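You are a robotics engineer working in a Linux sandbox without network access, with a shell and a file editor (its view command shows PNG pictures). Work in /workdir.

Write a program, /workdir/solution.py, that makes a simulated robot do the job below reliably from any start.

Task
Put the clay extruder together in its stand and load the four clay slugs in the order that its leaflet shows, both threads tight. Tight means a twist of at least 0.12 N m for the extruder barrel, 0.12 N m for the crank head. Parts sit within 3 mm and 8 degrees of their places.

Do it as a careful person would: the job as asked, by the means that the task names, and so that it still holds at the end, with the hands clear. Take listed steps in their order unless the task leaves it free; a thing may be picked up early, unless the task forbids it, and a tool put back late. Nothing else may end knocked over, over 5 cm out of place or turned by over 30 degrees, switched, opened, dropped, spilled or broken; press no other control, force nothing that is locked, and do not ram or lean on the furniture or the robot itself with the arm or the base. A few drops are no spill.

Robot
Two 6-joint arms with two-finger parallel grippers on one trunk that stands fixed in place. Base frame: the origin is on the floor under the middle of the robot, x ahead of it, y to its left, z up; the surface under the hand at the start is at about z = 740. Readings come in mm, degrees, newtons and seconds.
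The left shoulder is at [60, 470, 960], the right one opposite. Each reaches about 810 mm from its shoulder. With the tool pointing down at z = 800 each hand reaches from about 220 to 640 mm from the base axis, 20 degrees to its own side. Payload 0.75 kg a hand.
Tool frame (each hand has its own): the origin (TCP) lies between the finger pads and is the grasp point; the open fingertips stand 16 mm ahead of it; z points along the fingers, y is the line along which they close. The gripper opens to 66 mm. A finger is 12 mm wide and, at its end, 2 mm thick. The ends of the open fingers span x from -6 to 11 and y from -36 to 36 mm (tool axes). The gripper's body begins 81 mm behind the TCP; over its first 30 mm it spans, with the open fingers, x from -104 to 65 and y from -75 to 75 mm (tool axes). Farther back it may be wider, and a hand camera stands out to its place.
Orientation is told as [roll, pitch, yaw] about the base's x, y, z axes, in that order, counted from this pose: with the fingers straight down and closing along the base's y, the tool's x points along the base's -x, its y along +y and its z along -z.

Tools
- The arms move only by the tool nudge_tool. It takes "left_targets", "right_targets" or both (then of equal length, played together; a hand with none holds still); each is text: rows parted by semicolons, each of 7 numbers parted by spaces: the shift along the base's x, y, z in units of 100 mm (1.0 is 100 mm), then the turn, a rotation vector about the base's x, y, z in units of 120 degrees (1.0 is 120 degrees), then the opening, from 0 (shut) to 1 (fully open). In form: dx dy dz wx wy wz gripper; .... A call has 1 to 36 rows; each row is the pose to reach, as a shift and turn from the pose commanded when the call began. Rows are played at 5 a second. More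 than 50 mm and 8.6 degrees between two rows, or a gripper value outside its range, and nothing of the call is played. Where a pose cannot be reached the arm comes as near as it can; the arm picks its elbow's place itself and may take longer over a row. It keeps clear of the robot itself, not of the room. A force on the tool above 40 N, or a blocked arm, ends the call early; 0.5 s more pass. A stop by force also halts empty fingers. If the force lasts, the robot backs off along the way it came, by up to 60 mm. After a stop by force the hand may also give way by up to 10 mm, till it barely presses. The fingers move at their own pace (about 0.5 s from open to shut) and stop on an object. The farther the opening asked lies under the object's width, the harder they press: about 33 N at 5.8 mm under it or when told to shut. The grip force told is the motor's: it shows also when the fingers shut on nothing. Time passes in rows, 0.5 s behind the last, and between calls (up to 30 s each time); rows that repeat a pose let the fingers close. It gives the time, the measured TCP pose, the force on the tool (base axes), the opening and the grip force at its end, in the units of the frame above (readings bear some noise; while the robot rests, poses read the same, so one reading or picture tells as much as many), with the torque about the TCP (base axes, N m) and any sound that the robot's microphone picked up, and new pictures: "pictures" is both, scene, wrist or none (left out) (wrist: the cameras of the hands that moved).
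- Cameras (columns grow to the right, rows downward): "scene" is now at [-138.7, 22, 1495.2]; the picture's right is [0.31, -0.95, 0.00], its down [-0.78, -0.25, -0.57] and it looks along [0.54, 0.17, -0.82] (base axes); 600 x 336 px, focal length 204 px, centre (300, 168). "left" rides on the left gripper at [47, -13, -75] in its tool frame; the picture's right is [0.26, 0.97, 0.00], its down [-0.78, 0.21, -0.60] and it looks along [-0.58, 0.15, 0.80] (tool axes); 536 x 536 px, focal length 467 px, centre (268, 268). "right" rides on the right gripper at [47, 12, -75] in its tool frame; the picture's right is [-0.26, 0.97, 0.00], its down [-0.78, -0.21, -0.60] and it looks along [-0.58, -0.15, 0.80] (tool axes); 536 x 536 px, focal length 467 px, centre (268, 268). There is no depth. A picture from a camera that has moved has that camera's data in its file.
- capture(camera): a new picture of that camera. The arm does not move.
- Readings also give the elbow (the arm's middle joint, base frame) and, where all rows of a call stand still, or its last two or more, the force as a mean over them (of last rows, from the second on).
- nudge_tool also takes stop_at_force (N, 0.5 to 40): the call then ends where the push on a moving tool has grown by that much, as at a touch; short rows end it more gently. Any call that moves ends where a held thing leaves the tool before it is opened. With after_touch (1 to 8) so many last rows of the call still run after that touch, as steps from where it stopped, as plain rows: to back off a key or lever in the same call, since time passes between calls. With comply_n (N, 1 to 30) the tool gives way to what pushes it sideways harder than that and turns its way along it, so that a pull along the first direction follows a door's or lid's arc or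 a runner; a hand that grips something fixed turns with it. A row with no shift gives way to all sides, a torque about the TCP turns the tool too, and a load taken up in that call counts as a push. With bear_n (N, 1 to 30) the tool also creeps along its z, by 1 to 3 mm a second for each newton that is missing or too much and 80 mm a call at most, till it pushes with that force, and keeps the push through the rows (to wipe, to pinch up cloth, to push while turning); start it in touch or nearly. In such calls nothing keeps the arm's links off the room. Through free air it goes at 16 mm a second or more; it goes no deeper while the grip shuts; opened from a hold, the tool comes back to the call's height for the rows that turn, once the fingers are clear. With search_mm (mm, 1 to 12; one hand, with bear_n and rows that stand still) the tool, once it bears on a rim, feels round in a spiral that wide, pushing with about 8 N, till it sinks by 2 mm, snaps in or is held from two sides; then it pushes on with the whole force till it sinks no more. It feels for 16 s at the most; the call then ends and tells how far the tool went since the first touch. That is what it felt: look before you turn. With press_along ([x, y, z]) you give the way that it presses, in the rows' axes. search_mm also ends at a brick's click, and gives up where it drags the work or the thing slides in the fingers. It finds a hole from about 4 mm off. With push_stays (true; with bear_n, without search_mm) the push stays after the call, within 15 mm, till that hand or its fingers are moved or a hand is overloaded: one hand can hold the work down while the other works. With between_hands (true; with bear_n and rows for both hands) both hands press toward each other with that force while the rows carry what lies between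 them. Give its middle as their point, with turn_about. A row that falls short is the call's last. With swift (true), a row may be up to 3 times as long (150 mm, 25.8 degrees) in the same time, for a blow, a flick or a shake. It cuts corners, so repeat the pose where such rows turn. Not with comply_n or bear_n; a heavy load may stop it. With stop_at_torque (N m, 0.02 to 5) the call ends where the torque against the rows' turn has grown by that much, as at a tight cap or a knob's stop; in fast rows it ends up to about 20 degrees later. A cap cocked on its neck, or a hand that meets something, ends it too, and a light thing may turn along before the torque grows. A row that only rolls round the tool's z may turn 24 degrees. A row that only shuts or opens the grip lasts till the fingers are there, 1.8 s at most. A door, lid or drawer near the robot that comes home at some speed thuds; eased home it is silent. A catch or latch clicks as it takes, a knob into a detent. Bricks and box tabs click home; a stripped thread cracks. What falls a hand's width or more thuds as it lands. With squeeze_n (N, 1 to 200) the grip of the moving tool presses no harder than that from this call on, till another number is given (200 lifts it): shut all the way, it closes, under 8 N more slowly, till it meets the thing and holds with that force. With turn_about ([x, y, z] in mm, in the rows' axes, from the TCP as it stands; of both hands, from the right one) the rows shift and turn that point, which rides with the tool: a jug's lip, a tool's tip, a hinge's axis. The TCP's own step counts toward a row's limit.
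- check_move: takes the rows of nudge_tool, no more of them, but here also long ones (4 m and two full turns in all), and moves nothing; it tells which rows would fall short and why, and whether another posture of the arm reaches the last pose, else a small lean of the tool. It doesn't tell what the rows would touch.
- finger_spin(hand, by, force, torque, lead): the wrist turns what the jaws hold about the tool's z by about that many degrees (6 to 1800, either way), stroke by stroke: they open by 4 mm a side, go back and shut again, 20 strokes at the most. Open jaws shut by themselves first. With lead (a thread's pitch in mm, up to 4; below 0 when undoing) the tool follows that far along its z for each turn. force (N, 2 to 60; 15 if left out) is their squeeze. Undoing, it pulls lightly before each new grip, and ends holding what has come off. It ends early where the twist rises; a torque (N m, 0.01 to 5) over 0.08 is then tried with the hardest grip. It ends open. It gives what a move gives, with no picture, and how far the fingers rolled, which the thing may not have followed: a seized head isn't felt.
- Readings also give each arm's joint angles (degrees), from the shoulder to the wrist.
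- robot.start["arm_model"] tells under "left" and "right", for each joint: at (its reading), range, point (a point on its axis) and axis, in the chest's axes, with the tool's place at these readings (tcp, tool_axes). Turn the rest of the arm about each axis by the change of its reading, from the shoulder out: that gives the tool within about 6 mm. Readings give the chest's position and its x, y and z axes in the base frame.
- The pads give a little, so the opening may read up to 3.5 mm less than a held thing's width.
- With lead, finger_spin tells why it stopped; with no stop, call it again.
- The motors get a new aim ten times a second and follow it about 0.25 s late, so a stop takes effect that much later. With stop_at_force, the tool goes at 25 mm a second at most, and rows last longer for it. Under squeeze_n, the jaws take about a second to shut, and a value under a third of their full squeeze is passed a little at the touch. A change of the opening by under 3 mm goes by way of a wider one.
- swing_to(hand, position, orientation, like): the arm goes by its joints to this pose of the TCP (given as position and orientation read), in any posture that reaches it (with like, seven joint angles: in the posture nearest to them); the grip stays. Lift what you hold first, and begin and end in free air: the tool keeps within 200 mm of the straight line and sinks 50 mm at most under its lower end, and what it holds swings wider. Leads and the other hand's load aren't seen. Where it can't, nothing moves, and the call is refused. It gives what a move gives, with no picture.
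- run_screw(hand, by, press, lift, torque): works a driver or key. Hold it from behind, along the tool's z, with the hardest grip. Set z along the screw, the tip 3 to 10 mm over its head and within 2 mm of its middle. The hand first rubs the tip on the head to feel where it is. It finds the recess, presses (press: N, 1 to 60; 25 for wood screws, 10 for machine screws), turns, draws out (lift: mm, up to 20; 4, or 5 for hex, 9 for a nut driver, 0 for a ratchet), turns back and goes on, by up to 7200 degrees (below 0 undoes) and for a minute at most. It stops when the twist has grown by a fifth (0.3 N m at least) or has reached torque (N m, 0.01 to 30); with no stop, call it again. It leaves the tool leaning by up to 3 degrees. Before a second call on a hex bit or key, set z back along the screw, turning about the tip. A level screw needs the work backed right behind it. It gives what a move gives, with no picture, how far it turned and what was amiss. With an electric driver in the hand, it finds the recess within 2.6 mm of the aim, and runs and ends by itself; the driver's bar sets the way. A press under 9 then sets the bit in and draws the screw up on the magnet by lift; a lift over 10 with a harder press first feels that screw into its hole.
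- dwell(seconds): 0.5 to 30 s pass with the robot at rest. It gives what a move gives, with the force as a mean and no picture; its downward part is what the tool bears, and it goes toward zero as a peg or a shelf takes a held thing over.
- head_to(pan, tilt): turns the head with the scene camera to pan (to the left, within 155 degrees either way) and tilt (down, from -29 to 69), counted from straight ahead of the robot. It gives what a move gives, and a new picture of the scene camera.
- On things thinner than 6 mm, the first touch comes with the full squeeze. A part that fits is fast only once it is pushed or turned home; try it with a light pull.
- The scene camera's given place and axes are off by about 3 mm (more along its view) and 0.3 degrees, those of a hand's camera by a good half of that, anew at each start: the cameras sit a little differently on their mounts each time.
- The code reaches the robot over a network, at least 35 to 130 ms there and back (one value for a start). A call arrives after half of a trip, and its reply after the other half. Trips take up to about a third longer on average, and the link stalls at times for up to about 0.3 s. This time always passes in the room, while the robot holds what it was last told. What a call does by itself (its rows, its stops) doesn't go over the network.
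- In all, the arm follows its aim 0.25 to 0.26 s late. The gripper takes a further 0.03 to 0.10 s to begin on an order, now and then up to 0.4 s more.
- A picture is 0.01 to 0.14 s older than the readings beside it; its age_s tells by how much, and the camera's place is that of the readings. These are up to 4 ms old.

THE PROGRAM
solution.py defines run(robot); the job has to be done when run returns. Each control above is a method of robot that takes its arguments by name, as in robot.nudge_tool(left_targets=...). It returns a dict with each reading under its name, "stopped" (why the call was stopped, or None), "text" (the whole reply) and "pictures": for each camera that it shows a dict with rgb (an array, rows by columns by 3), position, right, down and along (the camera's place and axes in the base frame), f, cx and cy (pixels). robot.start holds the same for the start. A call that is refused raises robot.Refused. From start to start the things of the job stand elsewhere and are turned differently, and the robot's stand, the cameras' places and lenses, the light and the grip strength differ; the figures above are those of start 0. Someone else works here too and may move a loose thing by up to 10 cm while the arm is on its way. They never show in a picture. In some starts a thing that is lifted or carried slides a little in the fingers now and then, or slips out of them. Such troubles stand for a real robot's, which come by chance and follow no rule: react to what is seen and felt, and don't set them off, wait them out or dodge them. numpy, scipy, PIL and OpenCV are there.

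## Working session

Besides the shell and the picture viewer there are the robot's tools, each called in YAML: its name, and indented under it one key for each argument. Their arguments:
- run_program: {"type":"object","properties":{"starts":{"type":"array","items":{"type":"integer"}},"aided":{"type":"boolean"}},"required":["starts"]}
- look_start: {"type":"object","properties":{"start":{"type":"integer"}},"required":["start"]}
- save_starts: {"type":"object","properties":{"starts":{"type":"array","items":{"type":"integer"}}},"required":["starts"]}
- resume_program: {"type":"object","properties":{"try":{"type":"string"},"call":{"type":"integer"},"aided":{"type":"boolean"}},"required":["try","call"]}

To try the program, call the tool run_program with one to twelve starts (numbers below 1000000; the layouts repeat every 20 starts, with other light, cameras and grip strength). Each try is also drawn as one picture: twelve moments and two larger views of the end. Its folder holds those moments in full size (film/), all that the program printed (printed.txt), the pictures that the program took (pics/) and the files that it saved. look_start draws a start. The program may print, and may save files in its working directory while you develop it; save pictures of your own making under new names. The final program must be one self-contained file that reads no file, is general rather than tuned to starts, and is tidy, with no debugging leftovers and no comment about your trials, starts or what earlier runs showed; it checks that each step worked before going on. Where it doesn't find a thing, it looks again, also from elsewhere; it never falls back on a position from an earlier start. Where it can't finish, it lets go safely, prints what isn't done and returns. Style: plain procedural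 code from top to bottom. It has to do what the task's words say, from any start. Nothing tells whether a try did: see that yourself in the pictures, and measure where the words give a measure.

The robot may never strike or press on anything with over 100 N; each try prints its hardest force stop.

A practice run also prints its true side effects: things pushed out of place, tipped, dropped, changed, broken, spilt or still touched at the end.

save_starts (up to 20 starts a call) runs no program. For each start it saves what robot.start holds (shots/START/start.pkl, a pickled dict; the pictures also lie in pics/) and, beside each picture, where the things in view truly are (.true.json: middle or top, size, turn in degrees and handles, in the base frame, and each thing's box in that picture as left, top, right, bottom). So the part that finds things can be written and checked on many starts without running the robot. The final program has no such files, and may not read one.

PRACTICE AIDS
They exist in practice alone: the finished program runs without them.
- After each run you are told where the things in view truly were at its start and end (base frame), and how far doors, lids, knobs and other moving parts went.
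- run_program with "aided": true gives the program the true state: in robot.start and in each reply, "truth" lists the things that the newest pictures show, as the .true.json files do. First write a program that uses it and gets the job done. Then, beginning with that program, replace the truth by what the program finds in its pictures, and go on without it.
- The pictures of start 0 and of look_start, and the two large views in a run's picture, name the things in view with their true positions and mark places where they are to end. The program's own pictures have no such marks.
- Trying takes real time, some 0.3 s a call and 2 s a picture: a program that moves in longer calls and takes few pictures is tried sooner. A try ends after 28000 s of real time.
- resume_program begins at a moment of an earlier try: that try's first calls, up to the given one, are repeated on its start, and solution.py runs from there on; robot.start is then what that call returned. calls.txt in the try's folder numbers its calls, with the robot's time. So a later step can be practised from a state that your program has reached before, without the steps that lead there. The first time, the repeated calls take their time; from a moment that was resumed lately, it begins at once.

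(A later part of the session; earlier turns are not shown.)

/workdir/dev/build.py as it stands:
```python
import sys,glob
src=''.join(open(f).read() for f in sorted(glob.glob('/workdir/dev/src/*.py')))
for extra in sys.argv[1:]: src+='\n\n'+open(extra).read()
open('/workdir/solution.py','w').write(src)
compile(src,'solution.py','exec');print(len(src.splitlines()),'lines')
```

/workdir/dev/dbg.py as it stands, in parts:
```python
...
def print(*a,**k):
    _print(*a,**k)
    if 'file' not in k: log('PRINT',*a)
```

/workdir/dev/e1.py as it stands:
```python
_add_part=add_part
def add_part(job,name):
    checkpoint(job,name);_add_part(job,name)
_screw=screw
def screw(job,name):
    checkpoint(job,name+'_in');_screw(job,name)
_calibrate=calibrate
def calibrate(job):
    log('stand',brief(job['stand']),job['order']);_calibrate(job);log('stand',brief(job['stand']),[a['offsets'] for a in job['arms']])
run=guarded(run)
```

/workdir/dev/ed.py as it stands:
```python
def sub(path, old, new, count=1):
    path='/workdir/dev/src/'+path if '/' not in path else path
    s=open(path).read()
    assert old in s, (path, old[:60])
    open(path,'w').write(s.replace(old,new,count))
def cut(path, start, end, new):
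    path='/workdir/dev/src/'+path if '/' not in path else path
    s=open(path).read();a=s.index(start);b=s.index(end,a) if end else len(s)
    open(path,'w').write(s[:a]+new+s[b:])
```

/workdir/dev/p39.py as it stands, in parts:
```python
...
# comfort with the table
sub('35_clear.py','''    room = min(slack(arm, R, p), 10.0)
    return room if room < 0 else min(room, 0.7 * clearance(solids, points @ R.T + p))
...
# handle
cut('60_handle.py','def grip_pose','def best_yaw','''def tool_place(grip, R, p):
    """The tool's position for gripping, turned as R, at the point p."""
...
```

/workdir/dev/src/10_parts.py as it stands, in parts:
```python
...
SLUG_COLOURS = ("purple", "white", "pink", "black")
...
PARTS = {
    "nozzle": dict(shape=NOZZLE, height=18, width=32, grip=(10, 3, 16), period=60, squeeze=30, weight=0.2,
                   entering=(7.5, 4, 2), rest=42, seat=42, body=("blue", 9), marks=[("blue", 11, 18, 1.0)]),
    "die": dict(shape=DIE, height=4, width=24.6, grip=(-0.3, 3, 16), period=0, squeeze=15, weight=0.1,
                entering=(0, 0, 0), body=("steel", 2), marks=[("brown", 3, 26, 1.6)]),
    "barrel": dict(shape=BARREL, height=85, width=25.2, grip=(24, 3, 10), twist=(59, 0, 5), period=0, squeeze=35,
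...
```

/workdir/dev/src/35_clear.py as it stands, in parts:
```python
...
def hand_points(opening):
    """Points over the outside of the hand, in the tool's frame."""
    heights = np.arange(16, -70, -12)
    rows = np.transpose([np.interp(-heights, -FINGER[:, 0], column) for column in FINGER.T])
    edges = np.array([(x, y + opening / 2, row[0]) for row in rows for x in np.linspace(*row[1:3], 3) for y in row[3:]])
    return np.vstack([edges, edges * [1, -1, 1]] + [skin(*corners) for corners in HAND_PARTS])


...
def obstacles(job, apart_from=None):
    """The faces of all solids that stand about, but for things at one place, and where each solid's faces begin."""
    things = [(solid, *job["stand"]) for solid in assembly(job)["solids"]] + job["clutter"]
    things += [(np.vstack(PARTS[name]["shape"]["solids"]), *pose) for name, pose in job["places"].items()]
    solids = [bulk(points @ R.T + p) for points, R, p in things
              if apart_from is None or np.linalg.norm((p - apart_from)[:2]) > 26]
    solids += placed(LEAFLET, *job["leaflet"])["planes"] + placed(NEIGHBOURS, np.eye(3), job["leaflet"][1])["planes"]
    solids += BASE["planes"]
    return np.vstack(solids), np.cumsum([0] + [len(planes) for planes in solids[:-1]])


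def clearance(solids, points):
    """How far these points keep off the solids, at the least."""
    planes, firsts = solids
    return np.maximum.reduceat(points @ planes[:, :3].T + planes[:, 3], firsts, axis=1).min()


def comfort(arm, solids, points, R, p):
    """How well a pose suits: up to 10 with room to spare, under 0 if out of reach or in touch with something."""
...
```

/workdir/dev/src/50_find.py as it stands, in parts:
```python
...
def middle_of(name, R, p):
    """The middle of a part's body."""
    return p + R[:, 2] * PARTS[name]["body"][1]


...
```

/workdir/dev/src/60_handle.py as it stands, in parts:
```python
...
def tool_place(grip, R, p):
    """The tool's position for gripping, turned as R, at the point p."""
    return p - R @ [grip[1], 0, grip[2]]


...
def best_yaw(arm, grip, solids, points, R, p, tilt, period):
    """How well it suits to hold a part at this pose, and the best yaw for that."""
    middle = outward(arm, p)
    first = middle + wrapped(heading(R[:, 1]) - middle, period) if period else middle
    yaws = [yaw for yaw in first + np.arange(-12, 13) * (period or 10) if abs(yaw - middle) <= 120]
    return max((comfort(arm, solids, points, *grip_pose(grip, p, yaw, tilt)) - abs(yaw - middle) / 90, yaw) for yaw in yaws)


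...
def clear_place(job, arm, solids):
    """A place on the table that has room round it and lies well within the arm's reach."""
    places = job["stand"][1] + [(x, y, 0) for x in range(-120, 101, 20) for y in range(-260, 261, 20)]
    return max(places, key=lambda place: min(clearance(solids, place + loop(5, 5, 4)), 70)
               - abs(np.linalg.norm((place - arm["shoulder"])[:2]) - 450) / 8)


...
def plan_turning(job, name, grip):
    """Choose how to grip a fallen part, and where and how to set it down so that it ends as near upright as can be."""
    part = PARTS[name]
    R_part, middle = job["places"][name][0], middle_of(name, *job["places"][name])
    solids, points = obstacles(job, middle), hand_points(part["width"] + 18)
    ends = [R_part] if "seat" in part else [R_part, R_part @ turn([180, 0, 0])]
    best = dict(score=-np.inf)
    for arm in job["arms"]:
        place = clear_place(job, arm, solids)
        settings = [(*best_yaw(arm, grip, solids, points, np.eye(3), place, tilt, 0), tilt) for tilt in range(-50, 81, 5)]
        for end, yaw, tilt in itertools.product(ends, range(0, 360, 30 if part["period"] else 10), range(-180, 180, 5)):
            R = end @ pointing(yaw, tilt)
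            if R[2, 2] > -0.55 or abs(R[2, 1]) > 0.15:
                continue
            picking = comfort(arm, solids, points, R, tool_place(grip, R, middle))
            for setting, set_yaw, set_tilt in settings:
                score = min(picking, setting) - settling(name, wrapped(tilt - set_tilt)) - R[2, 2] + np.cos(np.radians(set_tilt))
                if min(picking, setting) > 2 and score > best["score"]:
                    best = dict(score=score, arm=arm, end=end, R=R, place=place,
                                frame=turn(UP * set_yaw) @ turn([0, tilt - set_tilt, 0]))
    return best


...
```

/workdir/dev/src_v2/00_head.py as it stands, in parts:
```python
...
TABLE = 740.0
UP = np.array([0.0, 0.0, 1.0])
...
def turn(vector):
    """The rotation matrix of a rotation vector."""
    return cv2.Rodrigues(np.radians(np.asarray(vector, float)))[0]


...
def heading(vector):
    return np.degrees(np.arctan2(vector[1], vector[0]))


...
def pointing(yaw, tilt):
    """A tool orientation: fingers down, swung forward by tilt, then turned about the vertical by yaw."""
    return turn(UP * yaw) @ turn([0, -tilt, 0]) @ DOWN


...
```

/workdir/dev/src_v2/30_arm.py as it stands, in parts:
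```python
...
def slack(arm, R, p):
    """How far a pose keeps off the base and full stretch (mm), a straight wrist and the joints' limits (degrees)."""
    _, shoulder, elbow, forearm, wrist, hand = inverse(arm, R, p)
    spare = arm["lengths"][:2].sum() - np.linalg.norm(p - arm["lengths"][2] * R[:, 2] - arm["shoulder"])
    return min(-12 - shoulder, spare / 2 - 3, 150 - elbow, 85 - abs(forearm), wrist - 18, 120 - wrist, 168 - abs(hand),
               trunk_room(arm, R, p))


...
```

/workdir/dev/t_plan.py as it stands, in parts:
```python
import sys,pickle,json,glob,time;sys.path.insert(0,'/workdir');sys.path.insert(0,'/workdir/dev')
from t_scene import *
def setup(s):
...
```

```bash
cd /workdir && cat dev/t_plan.py | head -40; cat > dev/t_turn2.py <<'E'
import sys;sys.path.insert(0,'/workdir/dev')
from t_plan import *
np.set_printoptions(precision=0,suppress=True,linewidth=200)
rng=np.random.default_rng(int(sys.argv[1]))
for k in range(int(sys.argv[2])):
    s=int(rng.integers(20));job,pos=setup(s);name=['nozzle','nozzle','pink','piston','barrel','crank','die'][k%7]
    ORDER=('nozzle','die','barrel',*SLUG_COLOURS,'piston','crank');i=ORDER.index(name)
    job['places']={n:pos[n] for n in ORDER[i:] if n in pos}
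    for n in ORDER[:i]:
        if 'seat' in PARTS[n]: job['seats'][n]=np.eye(3),UP*PARTS[n]['seat']
    tip=[180,90,90,90,90,100,17][k%7];R=turn(UP*rng.uniform(0,360))@turn([0,tip,0])
    while True:
        m=pos.get(name,pos['barrel'])[1]*[1,1,0]+np.r_[rng.normal(0,50,2),TABLE]
        if m[0]>max(200,job['stand'][1][0]-225) and clearance(obstacles(dict(job,places={n:v for n,v in job['places'].items() if n!=name})),np.array([m+UP*5]))>20: break
    h=PARTS[name]['body'][1];z=-((np.vstack(PARTS[name]['shape']['solids'])-UP*h)@R[2]).min();m=m+UP*z
    job['places'][name]=R,m-R[:,2]*h;t=time.time()
    if name not in sys.argv[3:]: continue
    grip=(h,3,16 if name=='die' else 12)
    c=plan_turning(job,name,grip)
    if 'arm' in c: continue
    print(s,name,tip,m,'hd %.0f'%heading(R[:,2]),'NONE')
    solids,points=obstacles(job,m),hand_points(PARTS[name]['width']+18)
    for arm in job['arms']:
        out=[]
        for yaw,tilt in itertools.product(range(0,360,10),range(-180,180,5)):
            S=R@pointing(yaw,tilt)
            if S[2,2]>-0.55 or abs(S[2,1])>0.15: continue
            p=tool_place(grip,S,m)
            out.append((comfort(arm,solids,points,S,p),slack(arm,S,p),clearance(solids,points@S.T+p),(points[points[:,2]<-25]@S[2]).min()+p[2]-TABLE,yaw,tilt))
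        place=clear_place(job,arm,solids)
        settings = [(*best_yaw(arm, grip, solids, points, np.eye(3), place, tilt, 0), tilt) for tilt in range(-50, 81, 10)]
        print('  ',arm['side'],np.array(max(out)),'place',place,[(t,round(a)) for a,b,t in settings])
E
python3 dev/t_turn2.py 1 42 barrel nozzle piston
```

```text
import sys,pickle,json,glob,time;sys.path.insert(0,'/workdir');sys.path.insert(0,'/workdir/dev')
from t_scene import *
def setup(s):
    th=truth(s);st=pickle.load(open(f'shots/{s}/start.pkl','rb'));v=make_view(st['pictures']['scene'])
    stand=(np.eye(3),np.append(th['extruder stand']['centre'][:2],TABLE));lf=find_leaflet(v,stand[1]) or (np.eye(3),stand[1]+[195,15,0])
    job=dict(arms=[new_arm(st,x) for x in('left','right')],stand=stand,leaflet=lf,seats={},places={},put_in=[],clutter=[])
    pos={k:(turn(UP*th[n]['yaw']),np.append(th[n]['centre'][:2],TABLE+15*(k=='die'))) for k,n in N.items() if n in th}
    for k,xy in {8:{'white':(186,130)},12:{'white':(194,126)}}.get(s,{}).items(): pos[k]=np.eye(3),np.append(xy,TABLE)
    t=th.get('label stand')
    if t: job['clutter'].append((box([-45,-35,0],[45,35,65]),np.eye(3),np.append(t['centre'][:2],TABLE)))
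    return job,pos
if __name__=='__main__':
  for s in map(int,sys.argv[1:]) if sys.argv[1:] else range(20):
    job,pos=setup(s);job['places']=dict(pos);out='';t=time.time()
    for name in('nozzle','die','barrel',*SLUG_COLOURS,'piston','crank'):
        if name in pos:
            c=plan(job,name);c['comfort']=c['score']+abs(c['tilt'])/8;del job['places'][name]
            out+=' %s:%s%d/%.0f'%(name[:3],c['arm']['side'][0],c['tilt'],c['comfort'])+('!' if c['comfort']<4 else '')
        if 'seat' in PARTS[name]: job['seats'][name]=np.eye(3),UP*PARTS[name]['seat']
    print(s,out,'%.0fs'%(time.time()-t),flush=True)
18 barrel 90 [ 400. -297.  755.] hd 22 NONE
   left [-120. -120.    1.   57.  180.  -95.] place [355. 135. 740.] [(-50, 9), (-40, 10), (-30, 10), (-20, 10), (-10, 10), (0, 10), (10, 10), (20, 10), (30, 10), (40, 9), (50, 9), (60, 9), (70, 9), (80, 1)]
   right [ 1.  9.  1.  6.  0. 45.] place [ 435. -185.  740.] [(-50, 9), (-40, 9), (-30, 10), (-20, 10), (-10, 10), (0, 10), (10, 10), (20, 10), (30, 10), (40, 10), (50, 9), (60, 9), (70, 9), (80, 7)]
16 nozzle 90 [571. -95. 756.] hd -71 NONE
   left [-17. -17.  15.  29.   0. 135.] place [475. 305. 740.] [(-50, -1), (-40, 4), (-30, 10), (-20, 10), (-10, 10), (0, 10), (10, 9), (20, 9), (30, 9), (40, 9), (50, 8), (60, -4), (70, -1), (80, -2)]
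   right [-12. -12.  14.  55.   0.  80.] place [435. -95. 740.] [(-50, -6), (-40, 8), (-30, 9), (-20, 9), (-10, 9), (0, 10), (10, 10), (20, 10), (30, 10), (40, 10), (50, 8), (60, -4), (70, -3), (80, -3)]
5 piston 90 [579.  55. 749.] hd -59 NONE
   left [  0.   4.   0.  22.   0. 135.] place [405. 195. 740.] [(-50, -4), (-40, 7), (-30, 9), (-20, 10), (-10, 10), (0, 10), (10, 10), (20, 9), (30, 9), (40, 9), (50, 8), (60, -3), (70, -1), (80, -1)]
   right [-59. -59.  -0.  13.   0.  50.] place [ 325. -105.  740.] [(-50, -2), (-40, 8), (-30, 10), (-20, 10), (-10, 10), (0, 10), (10, 10), (20, 10), (30, 9), (40, 9), (50, 8), (60, -5), (70, -1), (80, -3)]
15 barrel 90 [ 565. -343.  755.] hd -148 NONE
   left [-179. -179.   -1.   59.  180.  -90.] place [305.  25. 740.] [(-50, 2), (-40, 9), (-30, 9), (-20, 10), (-10, 10), (0, 10), (10, 10), (20, 10), (30, 10), (40, 10), (50, 9), (60, 2), (70, -4), (80, -4)]
   right [-0.  5. -0. 57.  0. 95.] place [ 465. -275.  740.] [(-50, 9), (-40, 9), (-30, 10), (-20, 10), (-10, 10), (0, 10), (10, 10), (20, 10), (30, 10), (40, 10), (50, 9), (60, 9), (70, 9), (80, 7)]
2 barrel 90 [ 318. -152.  755.] hd -125 NONE
   left [-14. -14.  -1.  46.   0. 120.] place [495. 305. 740.] [(-50, 9), (-40, 9), (-30, 10), (-20, 10), (-10, 10), (0, 10), (10, 10), (20, 10), (30, 10), (40, 10), (50, 9), (60, 9), (70, 8), (80, -1)]
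   right [  -0.    3.   -0.    6.  180. -135.] place [ 435. -175.  740.] [(-50, 9), (-40, 9), (-30, 10), (-20, 10), (-10, 10), (0, 10), (10, 10), (20, 10), (30, 10), (40, 10), (50, 9), (60, 9), (70, 9), (80, 7)]
5 nozzle 90 [607. -71. 756.] hd 135 NONE
   left [-13. -13. -11. -17.   0.  35.] place [405. 215. 740.] [(-50, -1), (-40, 8), (-30, 10), (-20, 10), (-10, 10), (0, 10), (10, 10), (20, 9), (30, 9), (40, 9), (50, 2), (60, -4), (70, -1), (80, -4)]
   right [-34. -34.  -0.  47. 180. -60.] place [ 385. -205.  740.] [(-50, -1), (-40, 8), (-30, 10), (-20, 10), (-10, 10), (0, 10), (10, 10), (20, 9), (30, 9), (40, 9), (50, 8), (60, -4), (70, -1), (80, -3)]
14 barrel 90 [ 334. -196.  755.] hd -152 NONE
   left [-59. -59.  -1.  51.   0. 110.] place [485. 225. 740.] [(-50, 9), (-40, 9), (-30, 9), (-20, 10), (-10, 10), (0, 10), (10, 10), (20, 10), (30, 10), (40, 10), (50, 9), (60, 9), (70, 8), (80, 1)]
   right [  -0.   13.   -0.   19.  180. -130.] place [ 465. -275.  740.] [(-50, 9), (-40, 9), (-30, 10), (-20, 10), (-10, 10), (0, 10), (10, 10), (20, 10), (30, 10), (40, 10), (50, 9), (60, 9), (70, 9), (80, 7)]
8 barrel 90 [318. 161. 755.] hd 141 NONE
   left [  2.   2.   2.  54. 180. -75.] place [435. 225. 740.] [(-50, 9), (-40, 9), (-30, 10), (-20, 10), (-10, 10), (0, 10), (10, 10), (20, 10), (30, 10), (40, 10), (50, 9), (60, 9), (70, 9), (80, 6)]
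   right [-29. -29. -13.  28.   0. 135.] place [ 435. -215.  740.] [(-50, 9), (-40, 9), (-30, 10), (-20, 10), (-10, 10), (0, 10), (10, 10), (20, 10), (30, 10), (40, 10), (50, 9), (60, 9), (70, 9), (80, 5)]
```

```bash
cd /workdir/dev && cat > p40.py <<'E'
from ed import *
sub('35_clear.py','''but for things at one place, and where''','''but for things at these places, and where''')
sub('35_clear.py','''np.linalg.norm((p - apart_from)[:2]) > 26]''','''np.linalg.norm((p - apart_from)[..., :2], axis=-1).min() > 26]''')
sub('60_handle.py','''    R_part, middle = job["places"][name][0], middle_of(name, *job["places"][name])
    solids, points = obstacles(job, middle), hand_points(part["width"] + 18)
''','''    R_part, foot = job["places"][name]
    middle, axis = middle_of(name, R_part, foot), np.linspace(foot, foot + R_part[:, 2] * part["height"], 5)
    solids, points = obstacles(job, axis), hand_points(part["width"] + 18)
''')
sub('60_handle.py','''if min(picking, setting) > 2 and''','''if min(picking, setting) > 0 and''')
E
python3 p40.py && cd .. && python3 dev/build.py && python3 dev/t_turn.py 1 42
```

```text
1629 lines
9 nozzle 180 [555.  53. 749.] hd -18 left score 1.7 pick lean 40 ends 100 place [485. 325.] 2.5s
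10 nozzle 90 [553. -20. 756.] hd 112 left score 4.9 pick lean 45 ends 5 place [485. 325.] 1.4s
5 pink 90 [335.   3. 749.] hd -162 right score 9.3 pick lean 20 ends 25 place [ 325. -105.] 3.1s
8 piston 90 [ 281. -151.  749.] hd -166 right score 10.0 pick lean 40 ends 20 place [ 415. -195.] 2.1s
2 barrel 90 [ 353. -210.  755.] hd 163 right score 10.6 pick lean 25 ends 0 place [ 355. -135.] 2.9s
6 crank 100 [427. 178. 758.] hd 73 left score 10.1 pick lean 55 ends 10 place [475. 295.] 1.3s
1 die 17 [ 532. -305.  745.] hd 175 right score 12.0 pick lean 7 ends 0 place [ 465. -275.] 3.2s
5 nozzle 180 [522. -16. 749.] hd -99 right score -4.4 pick lean 30 ends 95 place [ 385. -205.] 3.1s
14 nozzle 90 [ 454. -166.  756.] hd -11 right score 9.3 pick lean 20 ends 25 place [ 465. -275.] 1.6s
3 pink 90 [365. 108. 749.] hd -136 left score 10.3 pick lean 50 ends 5 place [355. 125.] 2.4s
15 piston 90 [343.  -4. 749.] hd 14 left score 8.0 pick lean 30 ends 20 place [325. 105.] 2.7s
18 barrel 90 [ 400. -297.  755.] hd 22 right score 10.7 pick lean 40 ends 0 place [ 435. -225.] 2.5s
4 crank 100 [412. 234. 758.] hd 94 left score 5.0 pick lean 5 ends 90 place [485. 325.] 1.9s
11 die 17 [ 313. -223.  745.] hd -176 right score 12.0 pick lean 7 ends 0 place [ 455. -265.] 4.4s
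10 nozzle 180 [547. -34. 749.] hd -114 right score 3.2 pick lean 40 ends 95 place [ 445. -175.] 1.7s
16 nozzle 90 [571. -95. 756.] NONE
12 pink 90 [373. -77. 749.] hd 3 right score 10.4 pick lean 40 ends 5 place [275. -75.] 2.7s
5 piston 90 [579.  55. 749.] hd -59 left score 1.3 pick lean 45 ends 5 place [405. 195.] 2.6s
15 barrel 90 [ 565. -343.  755.] hd -148 right score 10.5 pick lean 20 ends 0 place [ 465. -275.] 2.1s
8 crank 100 [351. 113. 758.] hd -29 left score 5.0 pick lean 5 ends 90 place [435. 225.] 1.2s
1 die 17 [ 492. -251.  745.] hd 88 right score 12.0 pick lean 7 ends 0 place [ 465. -275.] 3.1s
13 nozzle 180 [ 377. -150.  749.] hd -61 right score 3.9 pick lean 45 ends 100 place [ 305. -135.] 3.1s
9 nozzle 90 [560. 141. 756.] hd 135 left score 9.1 pick lean 25 ends 30 place [485. 325.] 2.3s
3 pink 90 [371.  59. 749.] hd 64 left score 8.9 pick lean 20 ends 25 place [355. 125.] 3.0s
12 piston 90 [ 457. -132.  749.] hd -132 right score 5.0 pick lean 0 ends 90 place [275. -75.] 2.5s
2 barrel 90 [ 318. -152.  755.] hd -125 right score 5.0 pick lean 0 ends 90 place [ 355. -135.] 2.6s
6 crank 100 [501. 197. 758.] hd -68 left score 5.0 pick lean 5 ends 90 place [475. 295.] 1.3s
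12 die 17 [268. -88. 745.] hd 71 right score 12.0 pick lean 12 ends 0 place [275. -75.] 5.7s
17 nozzle 180 [ 327. -108.  749.] hd -85 right score 3.2 pick lean 35 ends 100 place [ 465. -275.] 3.5s
5 nozzle 90 [607. -71. 756.] NONE
11 pink 90 [425.  43. 749.] hd 161 left score 5.0 pick lean 30 ends 10 place [275.  75.] 2.5s
7 piston 90 [277.   7. 749.] hd 73 left score 9.9 pick lean 30 ends 15 place [485. 355.] 2.7s
14 barrel 90 [ 334. -196.  755.] hd -152 right score 8.6 pick lean 10 ends 5 place [ 465. -275.] 1.9s
6 crank 100 [431. 136. 758.] hd -75 left score 5.0 pick lean 5 ends 90 place [475. 295.] 1.3s
6 die 17 [ 490. -186.  745.] hd -112 right score 12.0 pick lean 7 ends 0 place [ 435. -225.] 3.0s
18 nozzle 180 [ 622. -186.  749.] hd 176 right score 3.1 pick lean 40 ends 95 place [ 455. -165.] 2.8s
18 nozzle 90 [ 528. -194.  756.] hd -77 right score 10.2 pick lean 50 ends 5 place [ 455. -165.] 2.2s
10 pink 90 [382. 242. 749.] hd -171 left score 9.4 pick lean 30 ends 15 place [485. 325.] 2.9s
9 piston 90 [283. -15. 749.] hd 106 right score 10.4 pick lean 40 ends 5 place [305. -95.] 2.5s
8 barrel 90 [318. 161. 755.] hd 141 left score 6.0 pick lean 10 ends 0 place [435. 225.] 1.8s
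12 crank 100 [389. 292. 758.] hd 111 left score 5.0 pick lean 5 ends 90 place [435. 245.] 2.0s
10 die 17 [449. -97. 745.] hd 72 right score 12.0 pick lean 7 ends 0 place [305. -95.] 3.6s
```

```bash
cd /workdir && python3 dev/build.py dev/dbg.py dev/e1.py
```

```text
1782 lines
```

run_program:
  starts: [166,189,190,193]

```text
start 166: the program ran to its end; ended at 1739 s after 826 calls; force stops 1, the hardest at 40 N; side effects: none; picture: runs/030_start166/film.png
truly, at the start (base frame, mm): extruder nozzle middle [442.0, -216.0, 749.0], turned 96.0 degrees; die disc middle [490.0, -130.0, 757.0], turned -59.0 degrees; purple clay slug middle [368.0, 71.0, 747.0], turned -134.0 degrees; white clay slug middle [333.0, 12.0, 747.0], turned 99.0 degrees; pink clay slug middle [554.0, -85.0, 747.0], turned 173.0 degrees; black clay slug middle [383.0, -14.0, 747.0], turned -7.0 degrees; brass piston middle [423.0, -124.0, 748.0], turned -178.0 degrees; extruder barrel middle [515.0, 191.0, 783.0], turned 13.0 degrees; crank head middle [440.0, 178.0, 779.0], turned 131.0 degrees; extruder stand middle [475.0, 35.0, 765.0], turned -90.0 degrees; label middle [443.0, 373.0, 802.0], turned -90.0 degrees; die rest middle [490.0, -130.0, 747.0], turned -59.0 degrees; label stand middle [445.0, 373.0, 771.0], turned -90.0 degrees; oval teal stone middle [415.0, -285.0, 745.0], turned -90.0 degrees; small daisy stone middle [380.0, -332.0, 745.0], turned -70.0 degrees; round yellow stone middle [480.0, -285.0, 745.0], turned -105.0 degrees
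truly, at the end (base frame, mm): extruder nozzle middle [475.0, 35.0, 791.0], turned 89.0 degrees; extruder barrel middle [475.0, 35.0, 833.0], turned -46.0 degrees; crank head middle [475.0, 35.0, 904.0], turned 42.0 degrees; label middle [443.0, 373.0, 802.0], turned -90.0 degrees; brass necklace middle [444.0, -490.0, 753.0], turned -90.0 degrees; pink mailer right inner wall middle [393.0, 463.0, 741.0], turned to -0.0 degrees (shut 90.0, open 0.0); pink mailer right front ear middle [315.0, 534.0, 741.0], turned to -0.0 degrees (shut 90.0, open 0.0); pink mailer right outer wall middle [393.0, 525.0, 741.0], turned to -0.0 degrees (shut 90.0, open 0.0); setting pad middle [445.0, -490.0, 745.0], turned -90.0 degrees; label stand middle [445.0, 373.0, 771.0], turned -90.0 degrees; small daisy stone middle [380.0, -332.0, 745.0], turned -70.0 degrees; pink mailer right back ear middle [471.0, 534.0, 741.0], turned to 0.0 degrees (shut 90.0, open 0.0); purple teardrop stone middle [448.0, -334.0, 745.0], turned -115.0 degrees; pink mailer front wall middle [314.0, 635.0, 741.0], turned to 0.0 degrees (shut 90.0, open 0.0); pink mailer middle [393.0, 635.0, 741.0], turned -90.0 degrees; pink mailer back wall middle [473.0, 635.0, 741.0], turned to -0.0 degrees (shut 90.0, open 0.0)
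truly, parts that move: pink mailer right front ear turns from 90 (shut) to 0 (open) degrees: -0 at the start, -0 to -0 on the way, -0 at the end; pink mailer right inner wall turns from 90 (shut) to 0 (open) degrees: -0 at the start, -0 to -0 on the way, -0 at the end; pink mailer right outer wall turns from 90 (shut) to 0 (open) degrees: -0 at the start, -0 to -0 on the way, -0 at the end; pink mailer right back ear turns from 90 (shut) to 0 (open) degrees: 0 at the start, 0 to 0 on the way, 0 at the end; pink mailer front wall turns from 90 (shut) to 0 (open) degrees: 0 at the start, 0 to 0 on the way, 0 at the end; pink mailer right wall top turns from 90 (shut) to 0 (open) degrees: -0 at the start, -0 to -0 on the way, -0 at the end; pink mailer right lid wing turns from 90 (shut) to 0 (open) degrees: 0 at the start, 0 to 0 on the way, 0 at the end; pink mailer back wall turns from 90 (shut) to 0 (open) degrees: -0 at the start, -0 to -0 on the way, -0 at the end
nozzle: the right arm was stopped: stopped in row 19 (right hand): the held thing left the tool; the commanded pose is now the measured one
nozzle: the nozzle doesn't show in the stand
nozzle: the right arm was stopped: stopped in row 4 (right hand): the force on the tool passed its limit at 40 N (the readings are from after the stop); the commanded pose is now the measured one
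barrel: something is in the left hand's way
crank: something is in the left hand's way
The extruder is put together and loaded, and both threads are tight.

start 189: the program ran to its end; ended at 1247 s after 590 calls; force stops 0; side effects: none; picture: runs/030_start189/film.png
truly, at the start (base frame, mm): extruder nozzle middle [538.0, 118.0, 749.0], turned 51.0 degrees; die disc middle [540.0, -14.0, 757.0], turned -74.0 degrees; purple clay slug middle [370.0, 263.0, 747.0], turned -173.0 degrees; white clay slug middle [268.0, 174.0, 747.0], turned -45.0 degrees; pink clay slug middle [262.0, 217.0, 747.0], turned -123.0 degrees; brass piston middle [336.0, 30.0, 748.0], turned 30.0 degrees; extruder barrel middle [341.0, -25.0, 783.0], turned 152.0 degrees; crank head middle [421.0, 242.0, 779.0], turned -178.0 degrees; label middle [393.0, 423.0, 802.0], turned -90.0 degrees; label stand middle [395.0, 423.0, 771.0], turned -90.0 degrees; extruder stand middle [425.0, 85.0, 765.0], turned -90.0 degrees; pink mailer right inner wall middle [343.0, 513.0, 741.0], turned to -0.0 degrees (shut 90.0, open 0.0); pink mailer right wall top middle [343.0, 544.0, 741.0], turned to -0.0 degrees (shut 90.0, open 0.0); pink mailer right outer wall middle [343.0, 575.0, 741.0], turned to -0.0 degrees (shut 90.0, open 0.0); pink mailer right back ear middle [421.0, 584.0, 741.0], turned to 0.0 degrees (shut 90.0, open 0.0); die rest middle [540.0, -14.0, 747.0], turned -74.0 degrees
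truly, at the end (base frame, mm): extruder nozzle middle [425.0, 85.0, 791.0], turned 27.0 degrees; extruder barrel middle [425.0, 85.0, 833.0], turned 143.0 degrees; crank head middle [425.0, 85.0, 904.0], turned -137.0 degrees; label middle [393.0, 423.0, 802.0], turned -90.0 degrees; label stand middle [395.0, 423.0, 771.0], turned -90.0 degrees; brass necklace middle [394.0, -440.0, 753.0], turned -90.0 degrees; pink mailer right inner wall middle [343.0, 513.0, 741.0], turned to -0.0 degrees (shut 90.0, open 0.0); setting pad middle [395.0, -440.0, 745.0], turned -90.0 degrees; pink mailer right wall top middle [343.0, 544.0, 741.0], turned to -0.0 degrees (shut 90.0, open 0.0); pink mailer right outer wall middle [343.0, 575.0, 741.0], turned to -0.0 degrees (shut 90.0, open 0.0); pink mailer right front ear middle [265.0, 584.0, 741.0], turned to -0.0 degrees (shut 90.0, open 0.0); pink mailer right back ear middle [421.0, 584.0, 741.0], turned to 0.0 degrees (shut 90.0, open 0.0); small daisy stone middle [330.0, -282.0, 745.0], turned -70.0 degrees; purple teardrop stone middle [398.0, -284.0, 745.0], turned -115.0 degrees; pink mailer right lid wing middle [503.0, 591.0, 741.0], turned to 0.0 degrees (shut 90.0, open 0.0); pink mailer middle [343.0, 685.0, 741.0], turned -90.0 degrees
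truly, parts that move: pink mailer right inner wall turns from 90 (shut) to 0 (open) degrees: -0 at the start, -0 to -0 on the way, -0 at the end; pink mailer right wall top turns from 90 (shut) to 0 (open) degrees: -0 at the start, -0 to -0 on the way, -0 at the end; pink mailer right outer wall turns from 90 (shut) to 0 (open) degrees: -0 at the start, -0 to -0 on the way, -0 at the end; pink mailer right back ear turns from 90 (shut) to 0 (open) degrees: 0 at the start, 0 to 0 on the way, 0 at the end; pink mailer right front ear turns from 90 (shut) to 0 (open) degrees: -0 at the start, -0 to -0 on the way, -0 at the end; pink mailer right lid wing turns from 90 (shut) to 0 (open) degrees: 0 at the start, 0 to 0 on the way, 0 at the end
nozzle: the nozzle is no longer where it was
The extruder is put together and loaded, and both threads are tight.

start 190: the program ran to its end; ended at 1406 s after 703 calls; force stops 0; side effects: none; picture: runs/030_start190/film.png
truly, at the start (base frame, mm): extruder nozzle middle [531.0, 7.0, 749.0], turned 32.0 degrees; die disc middle [350.0, -107.0, 757.0], turned -104.0 degrees; brass piston middle [360.0, -188.0, 748.0], turned 23.0 degrees; extruder barrel middle [449.0, 207.0, 783.0], turned -9.0 degrees; crank head middle [523.0, 206.0, 779.0], turned 106.0 degrees; label middle [393.0, 423.0, 802.0], turned -90.0 degrees; label stand middle [395.0, 423.0, 771.0], turned -90.0 degrees; die rest middle [350.0, -107.0, 747.0], turned -104.0 degrees; extruder stand middle [425.0, 85.0, 765.0], turned -90.0 degrees; oval teal stone middle [365.0, -235.0, 745.0], turned -90.0 degrees; round yellow stone middle [430.0, -235.0, 745.0], turned -105.0 degrees; small daisy stone middle [330.0, -282.0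, 745.0], turned -70.0 degrees; pink mailer right inner wall middle [343.0, 513.0, 741.0], turned to -0.0 degrees (shut 90.0, open 0.0); purple teardrop stone middle [398.0, -284.0, 745.0], turned -115.0 degrees; square pink stone middle [465.0, -282.0, 745.0], turned -80.0 degrees; extruder leaflet middle [696.0, 55.0, 873.0], turned -95.0 degrees
truly, at the end (base frame, mm): extruder nozzle middle [425.0, 85.0, 791.0], turned 27.0 degrees; extruder barrel middle [425.0, 85.0, 833.0], turned -43.0 degrees; crank head middle [425.0, 85.0, 905.0], turned 48.0 degrees; label middle [393.0, 423.0, 802.0], turned -90.0 degrees; label stand middle [395.0, 423.0, 771.0], turned -90.0 degrees; brass necklace middle [394.0, -440.0, 753.0], turned -90.0 degrees; pink mailer right inner wall middle [343.0, 513.0, 741.0], turned to -0.0 degrees (shut 90.0, open 0.0); setting pad middle [395.0, -440.0, 745.0], turned -90.0 degrees; pink mailer right outer wall middle [343.0, 575.0, 741.0], turned to -0.0 degrees (shut 90.0, open 0.0); pink mailer right front ear middle [265.0, 584.0, 741.0], turned to -0.0 degrees (shut 90.0, open 0.0); pink mailer right back ear middle [421.0, 584.0, 741.0], turned to 0.0 degrees (shut 90.0, open 0.0); pink mailer right lid wing middle [503.0, 591.0, 741.0], turned to 0.0 degrees (shut 90.0, open 0.0); pink mailer middle [343.0, 685.0, 741.0], turned -90.0 degrees; pink mailer front wall middle [264.0, 685.0, 741.0], turned to 0.0 degrees (shut 90.0, open 0.0); pink mailer back wall middle [423.0, 685.0, 741.0], turned to -0.0 degrees (shut 90.0, open 0.0); necklace leaflet middle [664.0, -440.0, 873.0], turned -90.0 degrees
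truly, parts that move: pink mailer right inner wall turns from 90 (shut) to 0 (open) degrees: -0 at the start, -0 to -0 on the way, -0 at the end; pink mailer right outer wall turns from 90 (shut) to 0 (open) degrees: -0 at the start, -0 to -0 on the way, -0 at the end; pink mailer right front ear turns from 90 (shut) to 0 (open) degrees: -0 at the start, -0 to -0 on the way, -0 at the end; pink mailer right back ear turns from 90 (shut) to 0 (open) degrees: 0 at the start, 0 to 0 on the way, 0 at the end; pink mailer right lid wing turns from 90 (shut) to 0 (open) degrees: 0 at the start, 0 to 0 on the way, 0 at the end; pink mailer right wall top turns from 90 (shut) to 0 (open) degrees: -0 at the start, -0 to -0 on the way, -0 at the end; pink mailer front wall turns from 90 (shut) to 0 (open) degrees: 0 at the start, 0 to 0 on the way, 0 at the end; pink mailer back wall turns from 90 (shut) to 0 (open) degrees: -0 at the start, -0 to -0 on the way, -0 at the end
The extruder is put together and loaded, and both threads are tight.

start 193: the program ran to its end; ended at 1193 s after 584 calls; force stops 0; side effects: none; picture: runs/030_start193/film.png
truly, at the start (base frame, mm): extruder nozzle middle [333.0, -184.0, 749.0], turned 97.0 degrees; purple clay slug middle [536.0, 43.0, 747.0], turned -170.0 degrees; white clay slug middle [539.0, 174.0, 747.0], turned 44.0 degrees; pink clay slug middle [399.0, -102.0, 747.0], turned -71.0 degrees; black clay slug middle [512.0, 293.0, 747.0], turned 91.0 degrees; brass piston middle [475.0, -29.0, 748.0], turned -177.0 degrees; extruder barrel middle [533.0, -19.0, 783.0], turned -161.0 degrees; crank head middle [422.0, 223.0, 779.0], turned 54.0 degrees; die rest middle [299.0, -44.0,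 747.0], turned -88.0 degrees; oval teal stone middle [365.0, -235.0, 745.0], turned -90.0 degrees; extruder stand middle [425.0, 85.0, 765.0], turned -90.0 degrees; round yellow stone middle [430.0, -235.0, 745.0], turned -105.0 degrees; small daisy stone middle [330.0, -282.0, 745.0], turned -70.0 degrees; purple teardrop stone middle [398.0, -284.0, 745.0], turned -115.0 degrees; square pink stone middle [465.0, -282.0, 745.0], turned -80.0 degrees; label middle [393.0, 423.0, 802.0], turned -90.0 degrees
truly, at the end (base frame, mm): extruder nozzle middle [425.0, 85.0, 791.0], turned 28.0 degrees; extruder barrel middle [425.0, 85.0, 833.0], turned -129.0 degrees; crank head middle [425.0, 85.0, 904.0], turned 44.0 degrees; label middle [393.0, 423.0, 802.0], turned -90.0 degrees; label stand middle [395.0, 423.0, 771.0], turned -90.0 degrees; brass necklace middle [394.0, -440.0, 753.0], turned -90.0 degrees; pink mailer right inner wall middle [343.0, 513.0, 741.0], turned to -0.0 degrees (shut 90.0, open 0.0); setting pad middle [395.0, -440.0, 745.0], turned -90.0 degrees; pink mailer right outer wall middle [343.0, 575.0, 741.0], turned to -0.0 degrees (shut 90.0, open 0.0); pink mailer right front ear middle [265.0, 584.0, 741.0], turned to -0.0 degrees (shut 90.0, open 0.0); pink mailer right back ear middle [421.0, 584.0, 741.0], turned to 0.0 degrees (shut 90.0, open 0.0); small daisy stone middle [330.0, -282.0, 745.0], turned -70.0 degrees; pink mailer middle [343.0, 685.0, 741.0], turned -90.0 degrees; pink mailer right lid wing middle [503.0, 591.0, 741.0], turned to 0.0 degrees (shut 90.0, open 0.0); pink mailer front wall middle [264.0, 685.0, 741.0], turned to 0.0 degrees (shut 90.0, open 0.0); pink mailer back wall middle [423.0, 685.0, 741.0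], turned to -0.0 degrees (shut 90.0, open 0.0)
truly, parts that move: pink mailer right inner wall turns from 90 (shut) to 0 (open) degrees: -0 at the start, -0 to -0 on the way, -0 at the end; pink mailer right outer wall turns from 90 (shut) to 0 (open) degrees: -0 at the start, -0 to -0 on the way, -0 at the end; pink mailer right front ear turns from 90 (shut) to 0 (open) degrees: -0 at the start, -0 to -0 on the way, -0 at the end; pink mailer right back ear turns from 90 (shut) to 0 (open) degrees: 0 at the start, 0 to 0 on the way, 0 at the end; pink mailer right wall top turns from 90 (shut) to 0 (open) degrees: -0 at the start, -0 to -0 on the way, -0 at the end; pink mailer right lid wing turns from 90 (shut) to 0 (open) degrees: 0 at the start, 0 to 0 on the way, 0 at the end; pink mailer front wall turns from 90 (shut) to 0 (open) degrees: 0 at the start, 0 to 0 on the way, 0 at the end; pink mailer back wall turns from 90 (shut) to 0 (open) degrees: -0 at the start, -0 to -0 on the way, -0 at the end
The extruder is put together and loaded, and both threads are tight.
```

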